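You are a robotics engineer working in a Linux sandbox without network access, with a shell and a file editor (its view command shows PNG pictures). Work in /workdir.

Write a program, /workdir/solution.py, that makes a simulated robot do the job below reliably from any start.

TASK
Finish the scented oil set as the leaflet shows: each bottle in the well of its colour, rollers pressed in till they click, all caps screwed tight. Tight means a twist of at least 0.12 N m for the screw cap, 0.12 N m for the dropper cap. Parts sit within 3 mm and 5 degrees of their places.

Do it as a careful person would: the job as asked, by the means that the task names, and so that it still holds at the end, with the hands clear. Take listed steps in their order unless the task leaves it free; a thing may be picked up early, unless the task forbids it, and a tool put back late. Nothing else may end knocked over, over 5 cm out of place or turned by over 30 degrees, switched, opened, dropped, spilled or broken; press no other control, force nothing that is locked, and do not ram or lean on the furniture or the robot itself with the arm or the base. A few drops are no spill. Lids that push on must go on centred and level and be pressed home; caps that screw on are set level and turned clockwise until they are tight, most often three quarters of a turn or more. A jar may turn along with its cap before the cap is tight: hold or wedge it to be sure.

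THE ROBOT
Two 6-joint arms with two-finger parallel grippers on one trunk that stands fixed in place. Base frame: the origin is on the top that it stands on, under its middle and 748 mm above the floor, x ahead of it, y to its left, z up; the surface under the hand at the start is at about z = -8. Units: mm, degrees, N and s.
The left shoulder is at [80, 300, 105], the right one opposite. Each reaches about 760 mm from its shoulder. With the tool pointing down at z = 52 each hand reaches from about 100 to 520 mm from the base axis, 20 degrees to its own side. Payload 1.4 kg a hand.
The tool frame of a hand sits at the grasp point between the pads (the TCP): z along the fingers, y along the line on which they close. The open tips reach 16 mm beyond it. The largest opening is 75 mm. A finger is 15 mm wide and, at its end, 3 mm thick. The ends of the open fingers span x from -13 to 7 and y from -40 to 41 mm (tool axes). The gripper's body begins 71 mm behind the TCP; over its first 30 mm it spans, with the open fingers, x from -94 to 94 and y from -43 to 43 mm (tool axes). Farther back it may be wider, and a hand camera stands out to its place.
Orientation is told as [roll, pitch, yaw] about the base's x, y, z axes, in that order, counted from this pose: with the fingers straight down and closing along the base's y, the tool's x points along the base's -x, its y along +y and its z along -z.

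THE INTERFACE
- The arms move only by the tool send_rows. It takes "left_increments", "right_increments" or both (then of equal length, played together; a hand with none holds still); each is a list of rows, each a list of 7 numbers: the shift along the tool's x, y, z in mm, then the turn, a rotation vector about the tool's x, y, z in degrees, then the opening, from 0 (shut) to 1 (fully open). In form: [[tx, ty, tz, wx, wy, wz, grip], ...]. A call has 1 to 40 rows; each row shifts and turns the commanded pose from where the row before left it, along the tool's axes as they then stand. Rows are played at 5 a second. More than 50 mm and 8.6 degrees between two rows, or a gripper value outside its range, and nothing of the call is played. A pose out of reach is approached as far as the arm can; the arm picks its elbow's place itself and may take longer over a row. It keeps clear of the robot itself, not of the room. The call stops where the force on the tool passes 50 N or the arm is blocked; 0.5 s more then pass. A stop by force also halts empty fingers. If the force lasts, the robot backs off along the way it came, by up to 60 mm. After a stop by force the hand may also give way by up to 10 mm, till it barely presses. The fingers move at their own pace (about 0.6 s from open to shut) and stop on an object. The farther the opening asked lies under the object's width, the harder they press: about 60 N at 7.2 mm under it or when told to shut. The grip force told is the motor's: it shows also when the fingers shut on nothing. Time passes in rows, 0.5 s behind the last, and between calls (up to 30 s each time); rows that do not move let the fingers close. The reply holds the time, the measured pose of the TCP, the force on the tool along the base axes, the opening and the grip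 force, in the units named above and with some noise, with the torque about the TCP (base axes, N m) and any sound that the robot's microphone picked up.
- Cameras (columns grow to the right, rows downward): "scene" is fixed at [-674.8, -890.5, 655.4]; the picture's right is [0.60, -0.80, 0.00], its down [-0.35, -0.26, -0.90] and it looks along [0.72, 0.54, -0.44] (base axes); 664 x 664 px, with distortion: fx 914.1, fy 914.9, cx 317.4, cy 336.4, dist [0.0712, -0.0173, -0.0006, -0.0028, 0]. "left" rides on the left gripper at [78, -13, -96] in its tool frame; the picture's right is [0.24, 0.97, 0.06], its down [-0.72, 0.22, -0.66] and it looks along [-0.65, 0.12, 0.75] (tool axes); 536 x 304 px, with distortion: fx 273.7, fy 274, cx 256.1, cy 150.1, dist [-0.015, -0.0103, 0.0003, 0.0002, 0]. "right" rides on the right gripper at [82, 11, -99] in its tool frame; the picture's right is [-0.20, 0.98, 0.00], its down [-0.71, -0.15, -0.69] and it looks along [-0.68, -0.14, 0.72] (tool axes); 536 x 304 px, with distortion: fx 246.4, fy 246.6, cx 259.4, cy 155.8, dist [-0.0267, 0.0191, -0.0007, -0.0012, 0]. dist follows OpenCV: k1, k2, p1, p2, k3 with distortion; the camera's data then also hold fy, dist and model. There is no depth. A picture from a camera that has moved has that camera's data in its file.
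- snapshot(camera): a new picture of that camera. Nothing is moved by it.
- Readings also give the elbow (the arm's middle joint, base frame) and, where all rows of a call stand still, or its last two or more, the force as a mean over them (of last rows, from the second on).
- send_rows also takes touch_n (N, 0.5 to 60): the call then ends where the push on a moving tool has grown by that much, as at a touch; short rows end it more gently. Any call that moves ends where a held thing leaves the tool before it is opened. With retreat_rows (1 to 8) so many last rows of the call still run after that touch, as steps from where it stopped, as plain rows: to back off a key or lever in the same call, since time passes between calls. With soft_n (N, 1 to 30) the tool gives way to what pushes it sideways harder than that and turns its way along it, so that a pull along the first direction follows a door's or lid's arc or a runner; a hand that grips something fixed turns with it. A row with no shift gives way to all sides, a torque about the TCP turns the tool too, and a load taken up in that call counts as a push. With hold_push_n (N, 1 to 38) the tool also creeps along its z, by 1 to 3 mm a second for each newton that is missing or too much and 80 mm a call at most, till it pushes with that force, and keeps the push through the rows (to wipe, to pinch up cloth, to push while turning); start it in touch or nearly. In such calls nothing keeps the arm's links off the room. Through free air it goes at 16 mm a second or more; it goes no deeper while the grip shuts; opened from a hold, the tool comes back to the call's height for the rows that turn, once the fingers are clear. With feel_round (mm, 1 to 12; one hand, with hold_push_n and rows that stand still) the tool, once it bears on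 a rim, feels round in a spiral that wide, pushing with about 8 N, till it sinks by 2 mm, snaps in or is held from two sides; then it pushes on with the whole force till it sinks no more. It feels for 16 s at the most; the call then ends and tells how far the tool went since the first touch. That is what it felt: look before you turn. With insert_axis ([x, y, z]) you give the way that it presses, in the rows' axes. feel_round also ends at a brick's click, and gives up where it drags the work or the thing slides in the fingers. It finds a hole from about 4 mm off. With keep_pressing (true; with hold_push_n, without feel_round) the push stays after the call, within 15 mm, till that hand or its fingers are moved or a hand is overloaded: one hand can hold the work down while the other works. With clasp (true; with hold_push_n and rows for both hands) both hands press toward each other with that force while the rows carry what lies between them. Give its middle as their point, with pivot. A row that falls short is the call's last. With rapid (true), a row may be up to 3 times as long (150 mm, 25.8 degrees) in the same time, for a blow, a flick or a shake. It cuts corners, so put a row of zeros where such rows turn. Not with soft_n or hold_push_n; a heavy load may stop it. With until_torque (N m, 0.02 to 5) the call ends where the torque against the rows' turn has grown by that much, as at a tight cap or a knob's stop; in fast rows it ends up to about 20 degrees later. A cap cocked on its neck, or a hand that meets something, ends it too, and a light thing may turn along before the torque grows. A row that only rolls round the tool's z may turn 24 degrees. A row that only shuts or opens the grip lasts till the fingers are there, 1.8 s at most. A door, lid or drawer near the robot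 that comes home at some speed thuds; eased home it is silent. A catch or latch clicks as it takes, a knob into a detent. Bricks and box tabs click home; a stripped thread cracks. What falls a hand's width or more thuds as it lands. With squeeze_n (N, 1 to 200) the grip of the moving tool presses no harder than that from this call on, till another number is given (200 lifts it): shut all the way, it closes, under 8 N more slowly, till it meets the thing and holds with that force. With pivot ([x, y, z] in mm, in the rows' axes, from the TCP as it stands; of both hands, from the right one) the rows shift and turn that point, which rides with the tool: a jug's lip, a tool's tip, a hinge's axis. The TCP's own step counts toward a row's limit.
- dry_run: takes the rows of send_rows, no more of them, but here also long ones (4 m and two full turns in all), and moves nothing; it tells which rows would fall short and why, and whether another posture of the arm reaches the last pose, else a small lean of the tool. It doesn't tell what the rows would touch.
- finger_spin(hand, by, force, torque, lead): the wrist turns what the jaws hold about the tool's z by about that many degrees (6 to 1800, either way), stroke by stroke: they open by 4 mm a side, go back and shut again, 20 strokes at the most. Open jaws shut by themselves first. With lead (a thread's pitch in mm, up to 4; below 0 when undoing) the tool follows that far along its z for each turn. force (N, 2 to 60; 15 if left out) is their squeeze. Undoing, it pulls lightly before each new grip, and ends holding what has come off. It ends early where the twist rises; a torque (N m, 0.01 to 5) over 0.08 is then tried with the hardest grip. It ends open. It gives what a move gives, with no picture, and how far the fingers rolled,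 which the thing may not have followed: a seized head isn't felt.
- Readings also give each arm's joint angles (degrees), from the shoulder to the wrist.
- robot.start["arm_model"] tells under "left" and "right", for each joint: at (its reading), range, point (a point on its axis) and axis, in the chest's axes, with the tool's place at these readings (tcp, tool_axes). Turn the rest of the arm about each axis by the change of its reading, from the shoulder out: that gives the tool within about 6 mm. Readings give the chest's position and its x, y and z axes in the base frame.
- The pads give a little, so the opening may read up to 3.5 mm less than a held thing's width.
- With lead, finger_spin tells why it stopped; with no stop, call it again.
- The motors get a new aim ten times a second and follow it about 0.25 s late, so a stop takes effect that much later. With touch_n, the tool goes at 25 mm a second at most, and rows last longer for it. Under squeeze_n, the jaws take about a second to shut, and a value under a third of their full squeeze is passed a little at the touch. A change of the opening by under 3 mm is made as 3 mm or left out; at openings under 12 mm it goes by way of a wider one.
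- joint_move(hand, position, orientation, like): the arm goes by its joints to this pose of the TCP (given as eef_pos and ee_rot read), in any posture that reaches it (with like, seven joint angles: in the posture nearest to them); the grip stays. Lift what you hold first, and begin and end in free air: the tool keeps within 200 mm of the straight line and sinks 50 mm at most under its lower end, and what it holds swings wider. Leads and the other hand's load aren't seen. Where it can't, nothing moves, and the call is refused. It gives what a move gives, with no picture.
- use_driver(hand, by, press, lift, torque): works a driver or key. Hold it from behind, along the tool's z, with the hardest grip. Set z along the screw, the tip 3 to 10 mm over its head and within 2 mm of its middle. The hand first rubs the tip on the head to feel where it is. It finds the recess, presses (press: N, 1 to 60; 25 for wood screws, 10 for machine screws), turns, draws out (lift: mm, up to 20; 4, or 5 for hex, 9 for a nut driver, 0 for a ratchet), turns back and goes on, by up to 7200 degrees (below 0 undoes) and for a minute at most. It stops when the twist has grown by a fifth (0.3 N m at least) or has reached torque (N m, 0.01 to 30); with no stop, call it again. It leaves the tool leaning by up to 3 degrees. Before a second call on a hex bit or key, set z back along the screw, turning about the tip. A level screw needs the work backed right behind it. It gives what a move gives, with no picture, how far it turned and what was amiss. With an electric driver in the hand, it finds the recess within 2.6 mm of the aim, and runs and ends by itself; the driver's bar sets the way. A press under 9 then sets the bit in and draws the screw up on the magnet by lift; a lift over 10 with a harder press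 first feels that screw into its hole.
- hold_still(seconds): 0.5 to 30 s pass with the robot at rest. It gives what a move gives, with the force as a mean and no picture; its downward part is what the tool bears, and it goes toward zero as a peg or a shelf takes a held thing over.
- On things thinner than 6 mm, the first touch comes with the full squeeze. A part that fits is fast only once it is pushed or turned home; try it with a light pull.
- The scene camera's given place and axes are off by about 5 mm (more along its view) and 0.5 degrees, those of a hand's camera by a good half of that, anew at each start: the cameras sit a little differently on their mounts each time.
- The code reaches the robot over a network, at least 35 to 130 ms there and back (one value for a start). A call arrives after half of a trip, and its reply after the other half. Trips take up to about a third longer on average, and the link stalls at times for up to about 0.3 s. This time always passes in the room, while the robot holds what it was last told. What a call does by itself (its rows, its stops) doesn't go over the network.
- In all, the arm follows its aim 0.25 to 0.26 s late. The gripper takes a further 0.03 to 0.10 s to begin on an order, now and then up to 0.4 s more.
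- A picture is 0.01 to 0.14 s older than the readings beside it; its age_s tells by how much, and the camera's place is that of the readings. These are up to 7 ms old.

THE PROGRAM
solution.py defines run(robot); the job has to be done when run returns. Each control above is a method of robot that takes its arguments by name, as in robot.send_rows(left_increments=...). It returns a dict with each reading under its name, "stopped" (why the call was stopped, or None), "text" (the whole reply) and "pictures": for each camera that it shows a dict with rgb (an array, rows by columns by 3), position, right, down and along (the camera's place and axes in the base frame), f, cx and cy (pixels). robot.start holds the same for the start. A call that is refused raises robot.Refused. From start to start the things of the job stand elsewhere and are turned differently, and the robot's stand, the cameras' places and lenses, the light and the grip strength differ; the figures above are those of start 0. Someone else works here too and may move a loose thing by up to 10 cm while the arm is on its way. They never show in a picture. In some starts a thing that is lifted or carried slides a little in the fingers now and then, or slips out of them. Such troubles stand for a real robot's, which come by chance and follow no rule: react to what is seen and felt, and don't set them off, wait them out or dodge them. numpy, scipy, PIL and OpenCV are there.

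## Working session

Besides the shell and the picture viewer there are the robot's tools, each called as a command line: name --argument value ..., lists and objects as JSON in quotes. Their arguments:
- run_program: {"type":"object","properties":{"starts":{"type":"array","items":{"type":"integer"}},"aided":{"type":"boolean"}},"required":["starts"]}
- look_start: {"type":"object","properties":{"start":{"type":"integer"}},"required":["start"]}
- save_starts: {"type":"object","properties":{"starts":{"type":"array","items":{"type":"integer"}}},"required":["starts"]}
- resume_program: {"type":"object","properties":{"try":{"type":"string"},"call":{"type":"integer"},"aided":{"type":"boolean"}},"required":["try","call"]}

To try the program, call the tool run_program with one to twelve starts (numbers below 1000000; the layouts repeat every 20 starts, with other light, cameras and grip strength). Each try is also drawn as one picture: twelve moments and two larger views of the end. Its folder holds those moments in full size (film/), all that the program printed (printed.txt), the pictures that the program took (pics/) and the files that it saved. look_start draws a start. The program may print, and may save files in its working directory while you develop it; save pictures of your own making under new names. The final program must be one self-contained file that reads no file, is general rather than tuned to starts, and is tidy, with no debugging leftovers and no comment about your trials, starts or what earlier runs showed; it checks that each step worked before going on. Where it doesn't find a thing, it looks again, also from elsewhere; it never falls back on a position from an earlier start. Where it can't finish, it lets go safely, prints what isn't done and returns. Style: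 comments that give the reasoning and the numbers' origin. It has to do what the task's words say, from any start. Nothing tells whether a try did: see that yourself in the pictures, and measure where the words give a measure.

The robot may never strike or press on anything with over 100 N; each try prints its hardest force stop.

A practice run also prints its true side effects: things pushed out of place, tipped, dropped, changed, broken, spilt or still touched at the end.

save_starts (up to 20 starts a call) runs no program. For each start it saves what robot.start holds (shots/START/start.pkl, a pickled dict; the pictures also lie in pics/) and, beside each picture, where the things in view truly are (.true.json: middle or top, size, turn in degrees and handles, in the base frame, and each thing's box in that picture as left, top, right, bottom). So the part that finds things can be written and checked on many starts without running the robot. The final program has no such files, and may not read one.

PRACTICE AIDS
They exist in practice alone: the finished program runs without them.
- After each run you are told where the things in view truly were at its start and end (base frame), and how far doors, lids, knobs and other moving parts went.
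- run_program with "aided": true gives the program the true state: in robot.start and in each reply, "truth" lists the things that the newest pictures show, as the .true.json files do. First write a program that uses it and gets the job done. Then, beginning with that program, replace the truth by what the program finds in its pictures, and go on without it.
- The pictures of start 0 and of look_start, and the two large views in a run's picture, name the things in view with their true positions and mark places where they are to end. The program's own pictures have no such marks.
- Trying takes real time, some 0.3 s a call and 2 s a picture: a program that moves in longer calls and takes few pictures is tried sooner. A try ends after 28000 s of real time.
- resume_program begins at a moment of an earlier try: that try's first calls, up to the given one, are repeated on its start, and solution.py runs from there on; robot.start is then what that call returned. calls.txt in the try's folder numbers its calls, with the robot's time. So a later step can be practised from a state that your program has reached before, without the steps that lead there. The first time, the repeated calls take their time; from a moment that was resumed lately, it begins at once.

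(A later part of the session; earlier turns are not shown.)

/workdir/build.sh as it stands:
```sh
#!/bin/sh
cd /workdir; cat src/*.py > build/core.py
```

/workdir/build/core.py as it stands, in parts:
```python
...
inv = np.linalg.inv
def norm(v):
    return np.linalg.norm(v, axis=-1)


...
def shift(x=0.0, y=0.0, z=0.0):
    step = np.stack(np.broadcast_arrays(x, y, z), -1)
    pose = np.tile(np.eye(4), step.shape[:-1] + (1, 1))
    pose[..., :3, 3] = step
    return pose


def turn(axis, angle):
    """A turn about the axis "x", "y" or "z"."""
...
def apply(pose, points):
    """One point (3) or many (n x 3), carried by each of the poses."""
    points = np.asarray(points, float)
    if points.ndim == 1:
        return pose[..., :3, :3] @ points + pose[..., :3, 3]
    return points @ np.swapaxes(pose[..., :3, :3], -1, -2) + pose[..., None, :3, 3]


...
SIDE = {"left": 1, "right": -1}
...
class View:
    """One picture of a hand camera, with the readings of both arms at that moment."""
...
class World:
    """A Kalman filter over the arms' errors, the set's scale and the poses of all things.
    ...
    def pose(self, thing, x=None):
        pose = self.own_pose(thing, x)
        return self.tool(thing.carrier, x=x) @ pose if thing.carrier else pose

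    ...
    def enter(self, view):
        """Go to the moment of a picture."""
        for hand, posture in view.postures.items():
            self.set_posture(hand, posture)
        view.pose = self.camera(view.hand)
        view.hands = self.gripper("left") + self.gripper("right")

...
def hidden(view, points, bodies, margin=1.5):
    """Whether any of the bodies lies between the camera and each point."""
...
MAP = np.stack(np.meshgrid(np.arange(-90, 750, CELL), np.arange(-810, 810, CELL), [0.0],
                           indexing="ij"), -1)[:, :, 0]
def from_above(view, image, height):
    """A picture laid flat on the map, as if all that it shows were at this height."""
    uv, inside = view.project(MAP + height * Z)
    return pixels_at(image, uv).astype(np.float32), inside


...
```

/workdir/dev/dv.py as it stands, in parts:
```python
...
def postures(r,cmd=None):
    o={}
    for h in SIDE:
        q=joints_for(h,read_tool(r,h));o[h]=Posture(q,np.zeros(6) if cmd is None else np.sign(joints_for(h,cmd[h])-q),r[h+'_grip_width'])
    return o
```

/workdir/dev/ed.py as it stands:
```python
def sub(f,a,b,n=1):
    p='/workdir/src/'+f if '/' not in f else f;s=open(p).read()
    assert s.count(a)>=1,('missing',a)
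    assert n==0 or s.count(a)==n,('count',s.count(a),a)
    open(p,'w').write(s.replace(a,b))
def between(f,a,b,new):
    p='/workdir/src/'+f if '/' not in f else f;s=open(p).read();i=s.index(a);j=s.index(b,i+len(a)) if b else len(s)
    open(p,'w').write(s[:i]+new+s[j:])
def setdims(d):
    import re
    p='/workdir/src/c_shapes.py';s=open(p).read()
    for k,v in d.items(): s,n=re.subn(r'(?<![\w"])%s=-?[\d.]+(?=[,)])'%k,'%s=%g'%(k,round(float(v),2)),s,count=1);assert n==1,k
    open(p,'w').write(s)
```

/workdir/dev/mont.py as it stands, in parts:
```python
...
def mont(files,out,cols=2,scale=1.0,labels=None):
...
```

```bash
cd /workdir; cat dev/ex.py | head -120; cat dev/mont.py; cat solution.py | head -60; cat tmp/ff.py; ls shots/0 shots/0/pics; cat shots/0/pics/000_scene.true.json | head -60; nproc; free -g
```

```text
import sys;sys.path.insert(0,'/workdir/dev')
from kin import *
import pickle,time
np.set_printoptions(precision=1,suppress=True,linewidth=200)
class Ex:
    def __init__(s,robot):
        s.r=robot;s.last=robot.start;s.log=[];s.g={'left':1,'right':1}
        s.cmd={h:read_pose(s.last,h) for h in SIDE}
        s.X={h:np.linalg.inv(read_pose(s.last,h))@cam_pose(s.last['pictures'][h]) for h in SIDE}
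        s.truth=robot.start.get('truth')
    def send(s,h,rows,**k):
        for i in range(0,len(rows),40):
            s.last=s.r.send_rows(**{h+'_increments':rows[i:i+40]},**k)
            if s.last['stopped']: print('STOP',s.last['stopped']);break
        return s.last
    def jgo(s,h,q):
        s.send(h,jrows(h,ik(h,s.cmd[h]),np.array(q,float),s.g[h]));s.cmd[h]=fk(h,q)
    def lgo(s,h,T,mm=25,**k):
        A=s.cmd[h];D=np.linalg.inv(A)@T;w=Rot.from_matrix(D[:3,:3]).as_rotvec()
        n=int(max(np.linalg.norm(D[:3,3])/mm,np.degrees(np.linalg.norm(w))/7))+1
        Ts=[A@pose(Rot.from_rotvec(w*k/n).as_matrix(),D[:3,3]*k/n) for k in range(n+1)]
        s.cmd[h]=T
        return s.send(h,[row(a,b,s.g[h]) for a,b in zip(Ts,Ts[1:])],**k)
    def grip(s,h,g,**k):
        s.g[h]=g;return s.send(h,[[0,0,0,0,0,0,g]],**k)
    def snap(s,h,tag=''):
        r=s.r.snapshot(camera=h);p=r['pictures'][h];s.truth=r.get('truth')
        s.log.append(dict(h=h,tag=tag,pic=p,truth=s.truth,read={k:v for k,v in s.last.items() if k not in('pictures','truth')},cmd=dict(s.cmd)))
        return p
    def save(s): pickle.dump(s.log,open('log.pkl','wb'))
    def things(s,n): return [t for t in s.truth if n in t['name']]
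def look(c,t,roll):
    z=np.array(t,float)-c;z/=np.linalg.norm(z);x=np.cross([1,0,0.01],z);x/=np.linalg.norm(x)
    return pose(np.array([x,np.cross(z,x),z]).T@rz(roll),c)
SP=np.array([[0,38,5,12],[0,-38,5,12],[-20,55,-50,35],[-20,-55,-50,35],[-44,0,-86,55],[-44,0,-166,75],[80,0,-97,40]])
def clear(h,q,leaf,zmin):
    T=fk(h,q);P=SP[:,:3]@T[:3,:3].T+T[:3,3];r=SP[:,3]
    if (P[:,2]-r).min()<zmin: return False
    n=rz(leaf['yaw']+90)[:,0];d=(P-leaf['centre'])@n+100
    if ((d*0.85-P[:,2]*0.52+r+25>0)&(P[:,2]-r<300)).any(): return False
    if (np.hypot(P[:,0],P[:,1])-r<70).any(): return False
    if (P[:,0]+r>560).any(): return False
    return True
import cv2,sys,numpy as np
def mont(files,out,cols=2,scale=1.0,labels=None):
    ims=[]
    for k,f in enumerate(files):
        im=cv2.imread(f) if isinstance(f,str) else f.copy()
        if scale!=1: im=cv2.resize(im,None,fx=scale,fy=scale,interpolation=cv2.INTER_CUBIC if scale>1 else cv2.INTER_AREA)
        lab=labels[k] if labels else (f.split('/')[-1][:-4] if isinstance(f,str) else '')
        cv2.putText(im,str(lab),(3,14),0,0.45,(0,255,255),1)
        ims.append(im)
    H=max(i.shape[0] for i in ims);W=max(i.shape[1] for i in ims)
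    rows=(len(ims)+cols-1)//cols
    o=np.zeros((rows*H,cols*W,3),np.uint8)
    for k,i in enumerate(ims): o[k//cols*H:k//cols*H+i.shape[0],k%cols*W:k%cols*W+i.shape[1]]=i
    cv2.imwrite(out,o)
if __name__=='__main__':
    mont(sys.argv[3:],'/workdir/tmp/m.png',int(sys.argv[1]),float(sys.argv[2]))
import sys;sys.path.insert(0,'/workdir/build')
from core import *
import pickle
def run(robot):
    h='right';a=Arm(robot,h);rng=np.random.default_rng(0);log=[]
    a.jump([0,0,115,60,90,0])
    for k in range(7):
        while True:
            T=shift(rng.uniform(200,360),rng.uniform(-300,-50),rng.uniform(130,150))@turn('z',rng.uniform(0,360))@turn('y',-rng.uniform(0,40))@DOWN
            q=joints_for(h,T)
            if joint_room(q)>5: break
        a.follow([q]);log.append((k,'big',a.aim,a.q,a.reply[h+'_joint angles']))
        for d,st in ((1,0.2),(-1,0.1 if k%2 else 0.3)):
            for i in range(int(2.6/st) if d<0 else 10):
                a.send([a.aim+d*st]);log.append((k,d,a.aim,a.q,a.reply[h+'_joint angles']))
    pickle.dump(log,open('log.pkl','wb'))
import sys;sys.path.insert(0,'dev')
from dv import *
keys=[k for k in D if k[0]=='f']
S=[pickle.load(open(f'shots/{s}/start.pkl','rb')) for s in range(40)]
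for it in range(3):
    mean=np.array([D[k] for k in keys],float);cov=np.eye(len(keys))*1.0;M=[];ims=[];sh=[]
    for d in S:
        w=DimWorld(d);w.setup(keys,mean,cov)
        for h in SIDE:
            v=View(h,d['pictures'][h],postures(d));x,c=w.x.copy(),w.cov.copy();r=w.fit_fingers(v);sh.append(min(r))
            ims.append(overlay(w,v,s=3,crop=(w.tool(h)[:3,3],640))[120:520])
            if min(r)<0.5: w.x,w.cov=x,c
            else: M.append(w.x[w.slots[h]['mount']])
        mean=w.x[w.ds];cov=w.cov[np.ix_(w.ds,w.ds)]
    print({k:round(float(m),2) for k,m in zip(keys,mean)},np.sqrt(np.diag(cov)));print(len(M),np.mean(M,0),np.std(M,0),np.sort(sh)[[0,1,2,3,5,10,40]])
    setD(dict(zip(keys,mean)))
o=np.argsort(sh);mont([ims[i] for i in o[[0,2,10,50]]],'tmp/m.png',2)
shots/0:
pics
start.pkl

shots/0/pics:
000_left.json
000_left.png
000_left.true.json
000_right.json
000_right.png
000_right.true.json
000_scene.json
000_scene.png
000_scene.true.json
{"time_s": 0.0, "things": [{"name": "lavender oil bottle", "centre": [445.0, -69.0, 25.0], "size": [23.0, 23.0, 66.0], "yaw": -160.0, "tilt": 0, "foot_top_z": [-8.0, 58.0]}, {"name": "rose oil bottle", "centre": [180.0, -6.0, 25.0], "size": [23.0, 23.0, 66.0], "yaw": -168.0, "tilt": 0, "foot_top_z": [-8.0, 58.0], "box": [187, 336, 210, 381]}, {"name": "mint oil bottle", "centre": [222.0, 9.0, 25.0], "size": [23.0, 23.0, 66.0], "yaw": -88.0, "tilt": 0, "foot_top_z": [-8.0, 58.0], "box": [200, 324, 222, 368]}, {"name": "marigold oil bottle", "centre": [388.0, 117.0, 27.0], "size": [31.0, 31.0, 70.0], "yaw": -35.0, "tilt": 0, "foot_top_z": [-8.0, 62.0], "box": [220, 273, 242, 316]}, {"name": "screw cap", "centre": [122.0, -543.0, 3.0], "size": [22.0, 22.0, 29.0], "yaw": 76.0, "tilt": 90, "foot_top_z": [-8.0, 14.0], "box": [488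, 508, 519, 538]}, {"name": "roller insert", "centre": [416.0, -208.0, -1.0], "size": [15.0, 15.0, 20.0], "yaw": -83.0, "tilt": 90, "foot_top_z": [-8.0, 7.0], "box": [391, 348, 403, 358]}, {"name": "screw cap", "centre": [310.0, -224.0, 3.0], "size": [22.0, 22.0, 29.0], "yaw": -91.0, "tilt": 90, "foot_top_z": [-8.0, 14.0], "box": [355, 370, 380, 390]}, {"name": "roller insert", "centre": [221.0, -379.0, -1.0], "size": [15.0, 15.0, 20.0], "yaw": -42.0, "tilt": 90, "foot_top_z": [-8.0, 7.0], "box": [417, 436, 434, 448]}, {"name": "screw cap", "centre": [203.0, -531.0, 3.0], "size": [22.0, 22.0, 29.0], "yaw": -143.0, "tilt": 90, "foot_top_z": [-8.0, 14.0], "box": [514, 473, 537, 502]}, {"name": "dropper cap", "centre": [335.0, -338.0, 4.0], "size": [24.0, 24.0, 93.0], "yaw": -168.0, "tilt": 90, "foot_top_z": [-8.0, 16.0], "box": [431, 378, 456, 411]}, {"name": "leaflet", "centre": [561.0, -281.0, 133.0], "size": [446.0, 205.0, 282.0], "yaw": -109.0, "tilt": 0, "foot_top_z": [-8.0, 274.0], "box": [363, 151, 644, 413]}, {"name": "camomile jar", "centre": [712.0, 309.0, 67.0], "size": [84.0, 84.0, 150.0], "yaw": -70.0, "tilt": 0, "foot_top_z": [-8.0, 142.0], "box": [246, 165, 287, 246]}, {"name": "mint jar", "centre": [559.0, -597.0, 67.0], "size": [84.0, 84.0, 150.0], "yaw": -170.0, "tilt": 0, "foot_top_z": [-8.0, 142.0], "box": [645, 313, 666, 405]}]}2
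               total        used        free      shared  buff/cache   available
Mem:               3           0           3           0           0           3
Swap:              0           0           0
```

View /workdir/start0/pics/000_scene.png

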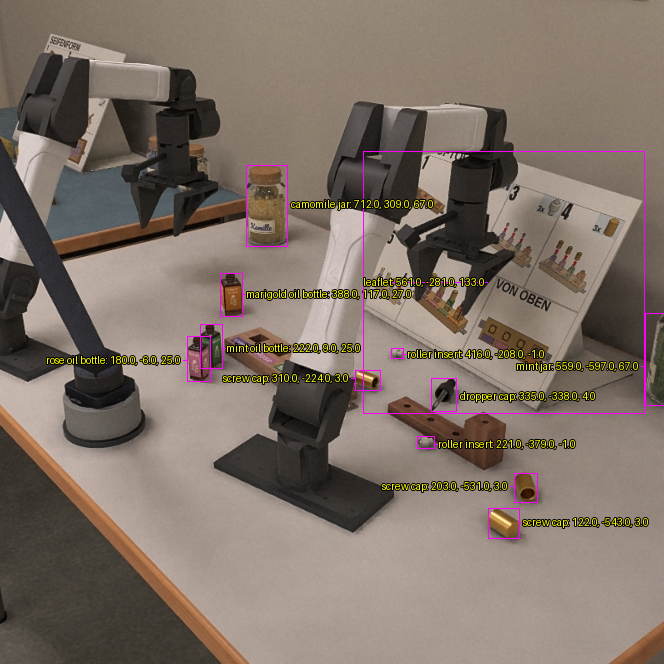

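```bash
cd /workdir; ls runs/006_start10/pics/*.png | head -40 | tr '\n' ' '; head -5 runs/006_start10/calls.txt; ls runs/006_start10; cat > tmp/a.py <<'E'
import sys;sys.path.insert(0,'dev')
from dv import *
for s in range(20):
    T={}
    for k in (s,s+20):
        for f in glob.glob(f'shots/{k}/pics/*.true.json'):
            for t in json.load(open(f))['things']: T[(t['name'],round(t['centre'][0]/15),round(t['centre'][1]/15))]=t
    d=pickle.load(open(f'shots/{s}/start.pkl','rb'))
    P=[t for t in T.values() if 'jar' not in t['name'] and 'leaf' not in t['name']]
    J=[t for t in T.values() if 'jar' in t['name']];L=[t for t in T.values() if 'leaf' in t['name']]
    dj=min([norm(np.subtract(p['centre'],j['centre'])[:2]) for p in P for j in J] or [999])
    o=''
    if L:
        l=L[0];M=inv(shift(*l['centre'])@turn('z',l['yaw']));c=np.array([apply(M,p['centre']) for p in P]);g=np.maximum(np.abs(c[:,0])-l['size'][0]/2,np.abs(c[:,1])-l['size'][1]/2)
        o=f"leaf {l['centre'][:2]} {l['yaw']} {l['size']} gap {np.sort(g)[:2].round()}"
    print(s,np.round(d['right_eef_pos']),len(P),'jar',round(dj),[(j['name'][:3],*map(int,j['centre'][:2])) for j in J],o)
E
python3 tmp/a.py; python3 -c "import cv2;print(cv2.__version__,hasattr(cv2,'SIFT_create'))"
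```

```text
runs/006_start10/pics/000_left.png runs/006_start10/pics/000_right.png runs/006_start10/pics/000_scene.png runs/006_start10/pics/007_left.png runs/006_start10/pics/010_left.png runs/006_start10/pics/012_left.png runs/006_start10/pics/014_left.png runs/006_start10/pics/017_left.png runs/006_start10/pics/019_left.png runs/006_start10/pics/023_left.png runs/006_start10/pics/025_left.png runs/006_start10/pics/027_left.png runs/006_start10/pics/030_left.png runs/006_start10/pics/032_left.png runs/006_start10/pics/034_left.png 1 1.6 s send_rows
2 3.3 s send_rows
3 6.7 s send_rows
4 7.5 s send_rows
5 10.2 s send_rows
calls.txt
film
film.png
log.pkl
pics
printed.txt
solution.py
0 [ 397. -295.  124.] 11 jar 342 [('cam', 712, 309), ('min', 559, -597)] leaf [561.0, -281.0] -109.0 [446.0, 205.0, 282.0] gap [58. 76.]
1 [ 396. -295.  124.] 12 jar 302 [('min', 650, -415), ('cam', 681, 474), ('lav', 676, -553)] leaf [581.0, -50.0] -98.0 [448.0, 206.0, 283.0] gap [57. 66.]
2 [ 396. -296.  124.] 11 jar 224 [('lav', 594, -385), ('min', 665, -238)] leaf [687.0, 166.0] -98.0 [455.0, 209.0, 287.0] gap [120. 126.]
3 [ 397. -295.  124.] 11 jar 273 [('min', 686, -288), ('lav', 642, -456), ('cam', 668, 591)] leaf [649.0, 26.0] -89.0 [416.0, 191.0, 263.0] gap [ 41. 126.]
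4 [ 397. -295.  124.] 11 jar 230 [('min', 630, -487), ('cam', 693, 372), ('lav', 574, -637)] leaf [598.0, -114.0] -103.0 [389.0, 178.0, 246.0] gap [58. 65.]
5 [ 398. -295.  123.] 11 jar 285 [('cam', 568, 393), ('min', 606, -473), ('lav', 544, -624)] leaf [554.0, -126.0] -99.0 [421.0, 193.0, 266.0] gap [ 54. 135.]
6 [ 396. -296.  124.] 11 jar 414 [('cam', 656, 333), ('min', 618, -542)] leaf [547.0, -174.0] -89.0 [443.0, 203.0, 280.0] gap [ 87. 112.]
7 [ 394. -296.  127.] 11 jar 217 [('lav', 673, -317), ('min', 754, -205), ('cam', 550, 680)] leaf [623.0, 119.0] -78.0 [441.0, 202.0, 278.0] gap [101. 122.]
8 [ 398. -295.  124.] 11 jar 205 [('cam', 525, 570), ('min', 716, -278), ('lav', 711, -460)] leaf [582.0, 49.0] -80.0 [446.0, 205.0, 282.0] gap [85. 89.]
9 [ 397. -295.  124.] 11 jar 243 [('min', 604, -403), ('lav', 620, -561)] leaf [655.0, -22.0] -95.0 [449.0, 206.0, 283.0] gap [80. 91.]
10 [ 397. -296.  124.] 11 jar 222 [('lav', 618, -433), ('min', 703, -341), ('cam', 672, 576)] leaf [618.0, 139.0] -86.0 [434.0, 199.0, 274.0] gap [55. 76.]
11 [ 396. -295.  124.] 11 jar 274 [('lav', 723, -386), ('cam', 562, 633), ('min', 779, -274)] leaf [642.0, 191.0] -79.0 [430.0, 197.0, 272.0] gap [ 99. 105.]
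12 [ 397. -296.  127.] 11 jar 248 [('lav', 638, -215), ('min', 619, -106), ('ros', 701, -579)] 
13 [ 397. -295.  124.] 11 jar 266 [('lav', 703, -386), ('min', 724, -228), ('cam', 465, 707)] leaf [524.0, 150.0] -72.0 [446.0, 205.0, 282.0] gap [ 56. 103.]
14 [ 396. -295.  124.] 11 jar 250 [('min', 682, -427), ('cam', 666, 503), ('lav', 629, -581)] leaf [642.0, -39.0] -90.0 [419.0, 192.0, 265.0] gap [ 71. 123.]
15 [ 393. -296.  128.] 12 jar 193 [('min', 705, -320), ('cam', 554, 578), ('lav', 751, -488)] leaf [587.0, 123.0] -76.0 [408.0, 187.0, 257.0] gap [115. 155.]
16 [ 396. -296.  124.] 11 jar 266 [('min', 675, -242), ('lav', 754, -435), ('cam', 585, 643)] leaf [620.0, 102.0] -88.0 [423.0, 194.0, 267.0] gap [47. 78.]
17 [ 398. -295.  124.] 11 jar 255 [('min', 576, -442), ('lav', 622, -605), ('cam', 755, 491)] leaf [634.0, 54.0] -89.0 [408.0, 187.0, 258.0] gap [ 99. 144.]
18 [ 394. -295.  125.] 12 jar 371 [('min', 601, -281), ('lav', 598, -420)] leaf [573.0, 123.0] -98.0 [411.0, 189.0, 260.0] gap [47. 80.]
19 [ 396. -296.  124.] 11 jar 317 [('cam', 499, 584), ('min', 747, -303), ('lav', 768, -493)] leaf [552.0, 199.0] -68.0 [391.0, 179.0, 247.0] gap [111. 115.]
4.12.0 True
```

```bash
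cd /workdir; python3 dev/mont.py 3 0.9 runs/006_start10/pics/0{07,10,12,14,17,19,23,27,32}_left.png
```

```text
(no output)
```

View /workdir/tmp/m.png

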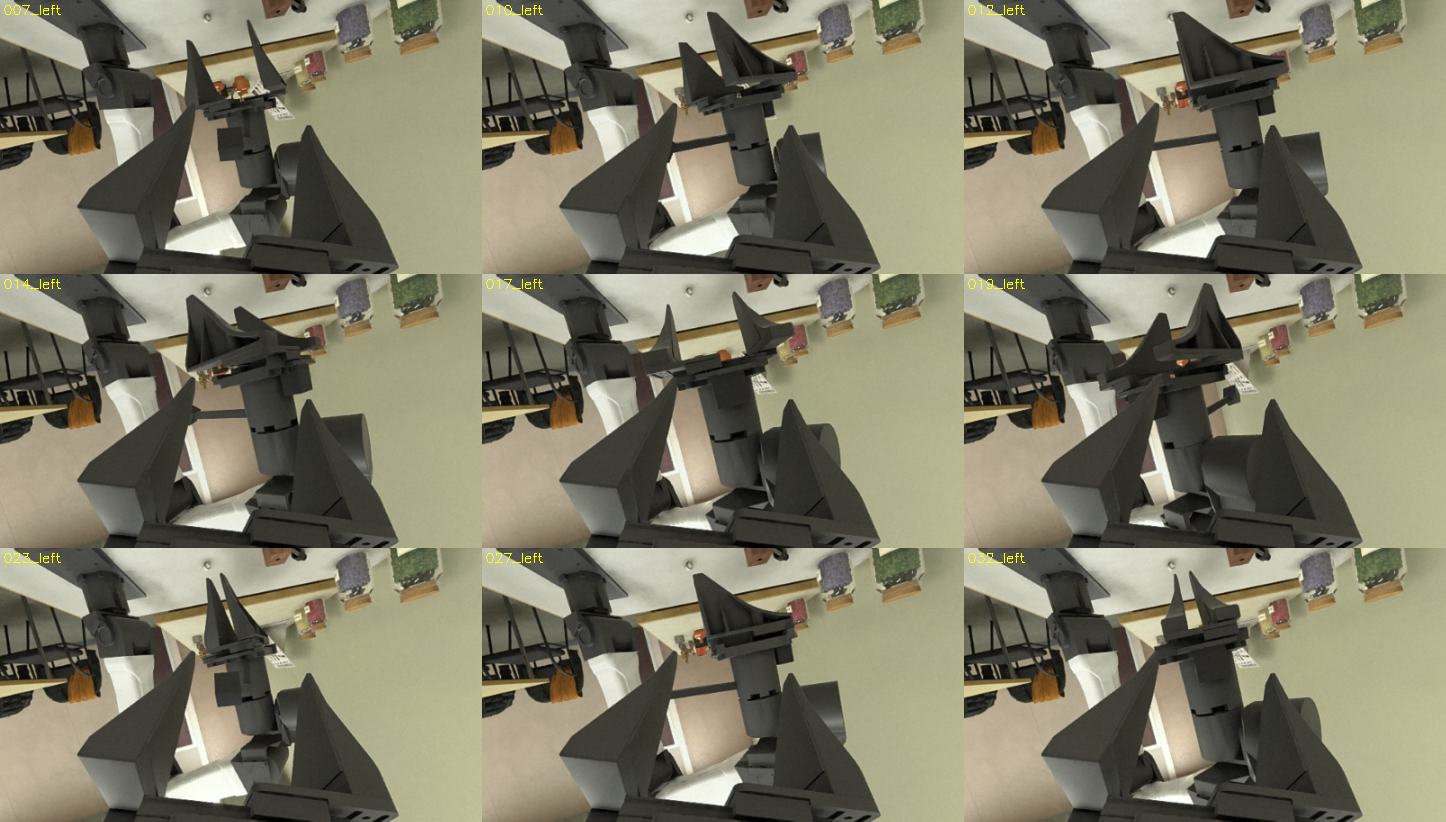

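```bash
cd /workdir; python3 - <<'E'
import sys;sys.path.insert(0,'dev')
from ed import *
setdims(dict(rx=36.5,ry=124.82,wx=8.57,ws=12.54,wb=16.61,lx=-23.32,lhx=9.04,lhy=25.01))
E
./build.sh; cat > tmp/a.py <<'E'
import sys;sys.path.insert(0,'dev')
from dv import *
ims=[]
for s in (3,9,10):
    d=pickle.load(open(f'shots/{s}/start.pkl','rb'));L=pickle.load(open(f'runs/004_start{s}/log.pkl','rb'))
    w=World(d);cnt=0;acc=0
    for l in L:
        if l['tag']=='sweep' and l['h']!='scene':
            v=View(l['h'],l['pic'],postures(l['read'],l['cmd']));w.enter(v)
            if s==3: print(v.hand,v.postures[v.hand].q,v.postures[v.hand].width,v.pose[:3,3],v.pose[:3,2])
            im,ins=from_above(v,v.rgb,0);ins&=~hidden(v,MAP.reshape(-1,3),v.hands,4).reshape(ins.shape)
            wt=ins/(norm(MAP-v.pose[:3,3]*[1,1,0])+50)**8;cnt=cnt+ins;acc=acc+np.dstack([im*wt[...,None],wt])
    print(s,[d['pictures'][h]['f'] for h in SIDE])
    ims+=[(acc[...,2::-1]/(acc[...,3:]+1e-40)).astype(np.uint8)[::-1,::-1].copy(),cv2.applyColorMap(np.clip(cnt*32,0,255).astype(np.uint8),cv2.COLORMAP_JET)[::-1,::-1].copy()]
mont(ims,'tmp/m.png',2)
E
python3 tmp/a.py
```

```text
left [ 89.62 -20.31 108.57  75.59 134.32 -99.7 ] 0.0 [198.17 525.02 391.76] [ 0.17  0.   -0.99]
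left [  60.45  -20.4   108.71   75.69  134.61 -100.21] 0.0 [289.58 431.3  391.96] [ 0.15 -0.09 -0.98]
left [  30.13  -20.15  108.33   75.87  134.77 -100.43] 0.0 [325.49 298.26 393.19] [ 0.08 -0.16 -0.98]
left [   0.05  -20.23  108.49   75.46  135.03 -100.71] 0.0 [289.2  165.79 393.84] [-0.01 -0.19 -0.98]
left [ -24.98  -19.83  108.06   75.54  135.01 -100.33] 0.0 [212.06  80.63 394.09] [-0.08 -0.16 -0.98]
left [ -44.74  -19.79  107.88   75.43  135.13 -100.3 ] 0.0 [128.96  42.2  395.48] [-0.13 -0.13 -0.98]
right [-89.9  -19.9  108.47  75.93  45.46  99.07] 0.0 [ 197.62 -519.92  389.7 ] [ 0.08  0.01 -1.  ]
right [-60.27 -19.56 108.07  76.21  45.21  99.77] 0.0 [ 288.61 -426.84  390.89] [ 0.06  0.06 -1.  ]
right [-30.27 -19.73 108.18  76.31  44.85 100.03] 0.0 [ 320.96 -295.79  391.96] [ 0.03  0.09 -1.  ]
right [ -0.6  -19.66 108.09  76.42  44.35  99.62] 0.0 [ 283.43 -167.17  393.16] [-0.02  0.1  -0.99]
right [ 24.23 -19.67 107.87  76.6   44.3   99.4 ] 0.0 [206.28 -85.9  394.46] [-0.05  0.08 -0.99]
right [ 44.65 -19.78 107.59  76.56  44.54  99.62] 0.0 [122.25 -48.39 395.79] [-0.07  0.06 -1.  ]
3 [248.0, 265.2]
9 [291.2, 226.9]
10 [238.7, 276.7]
```

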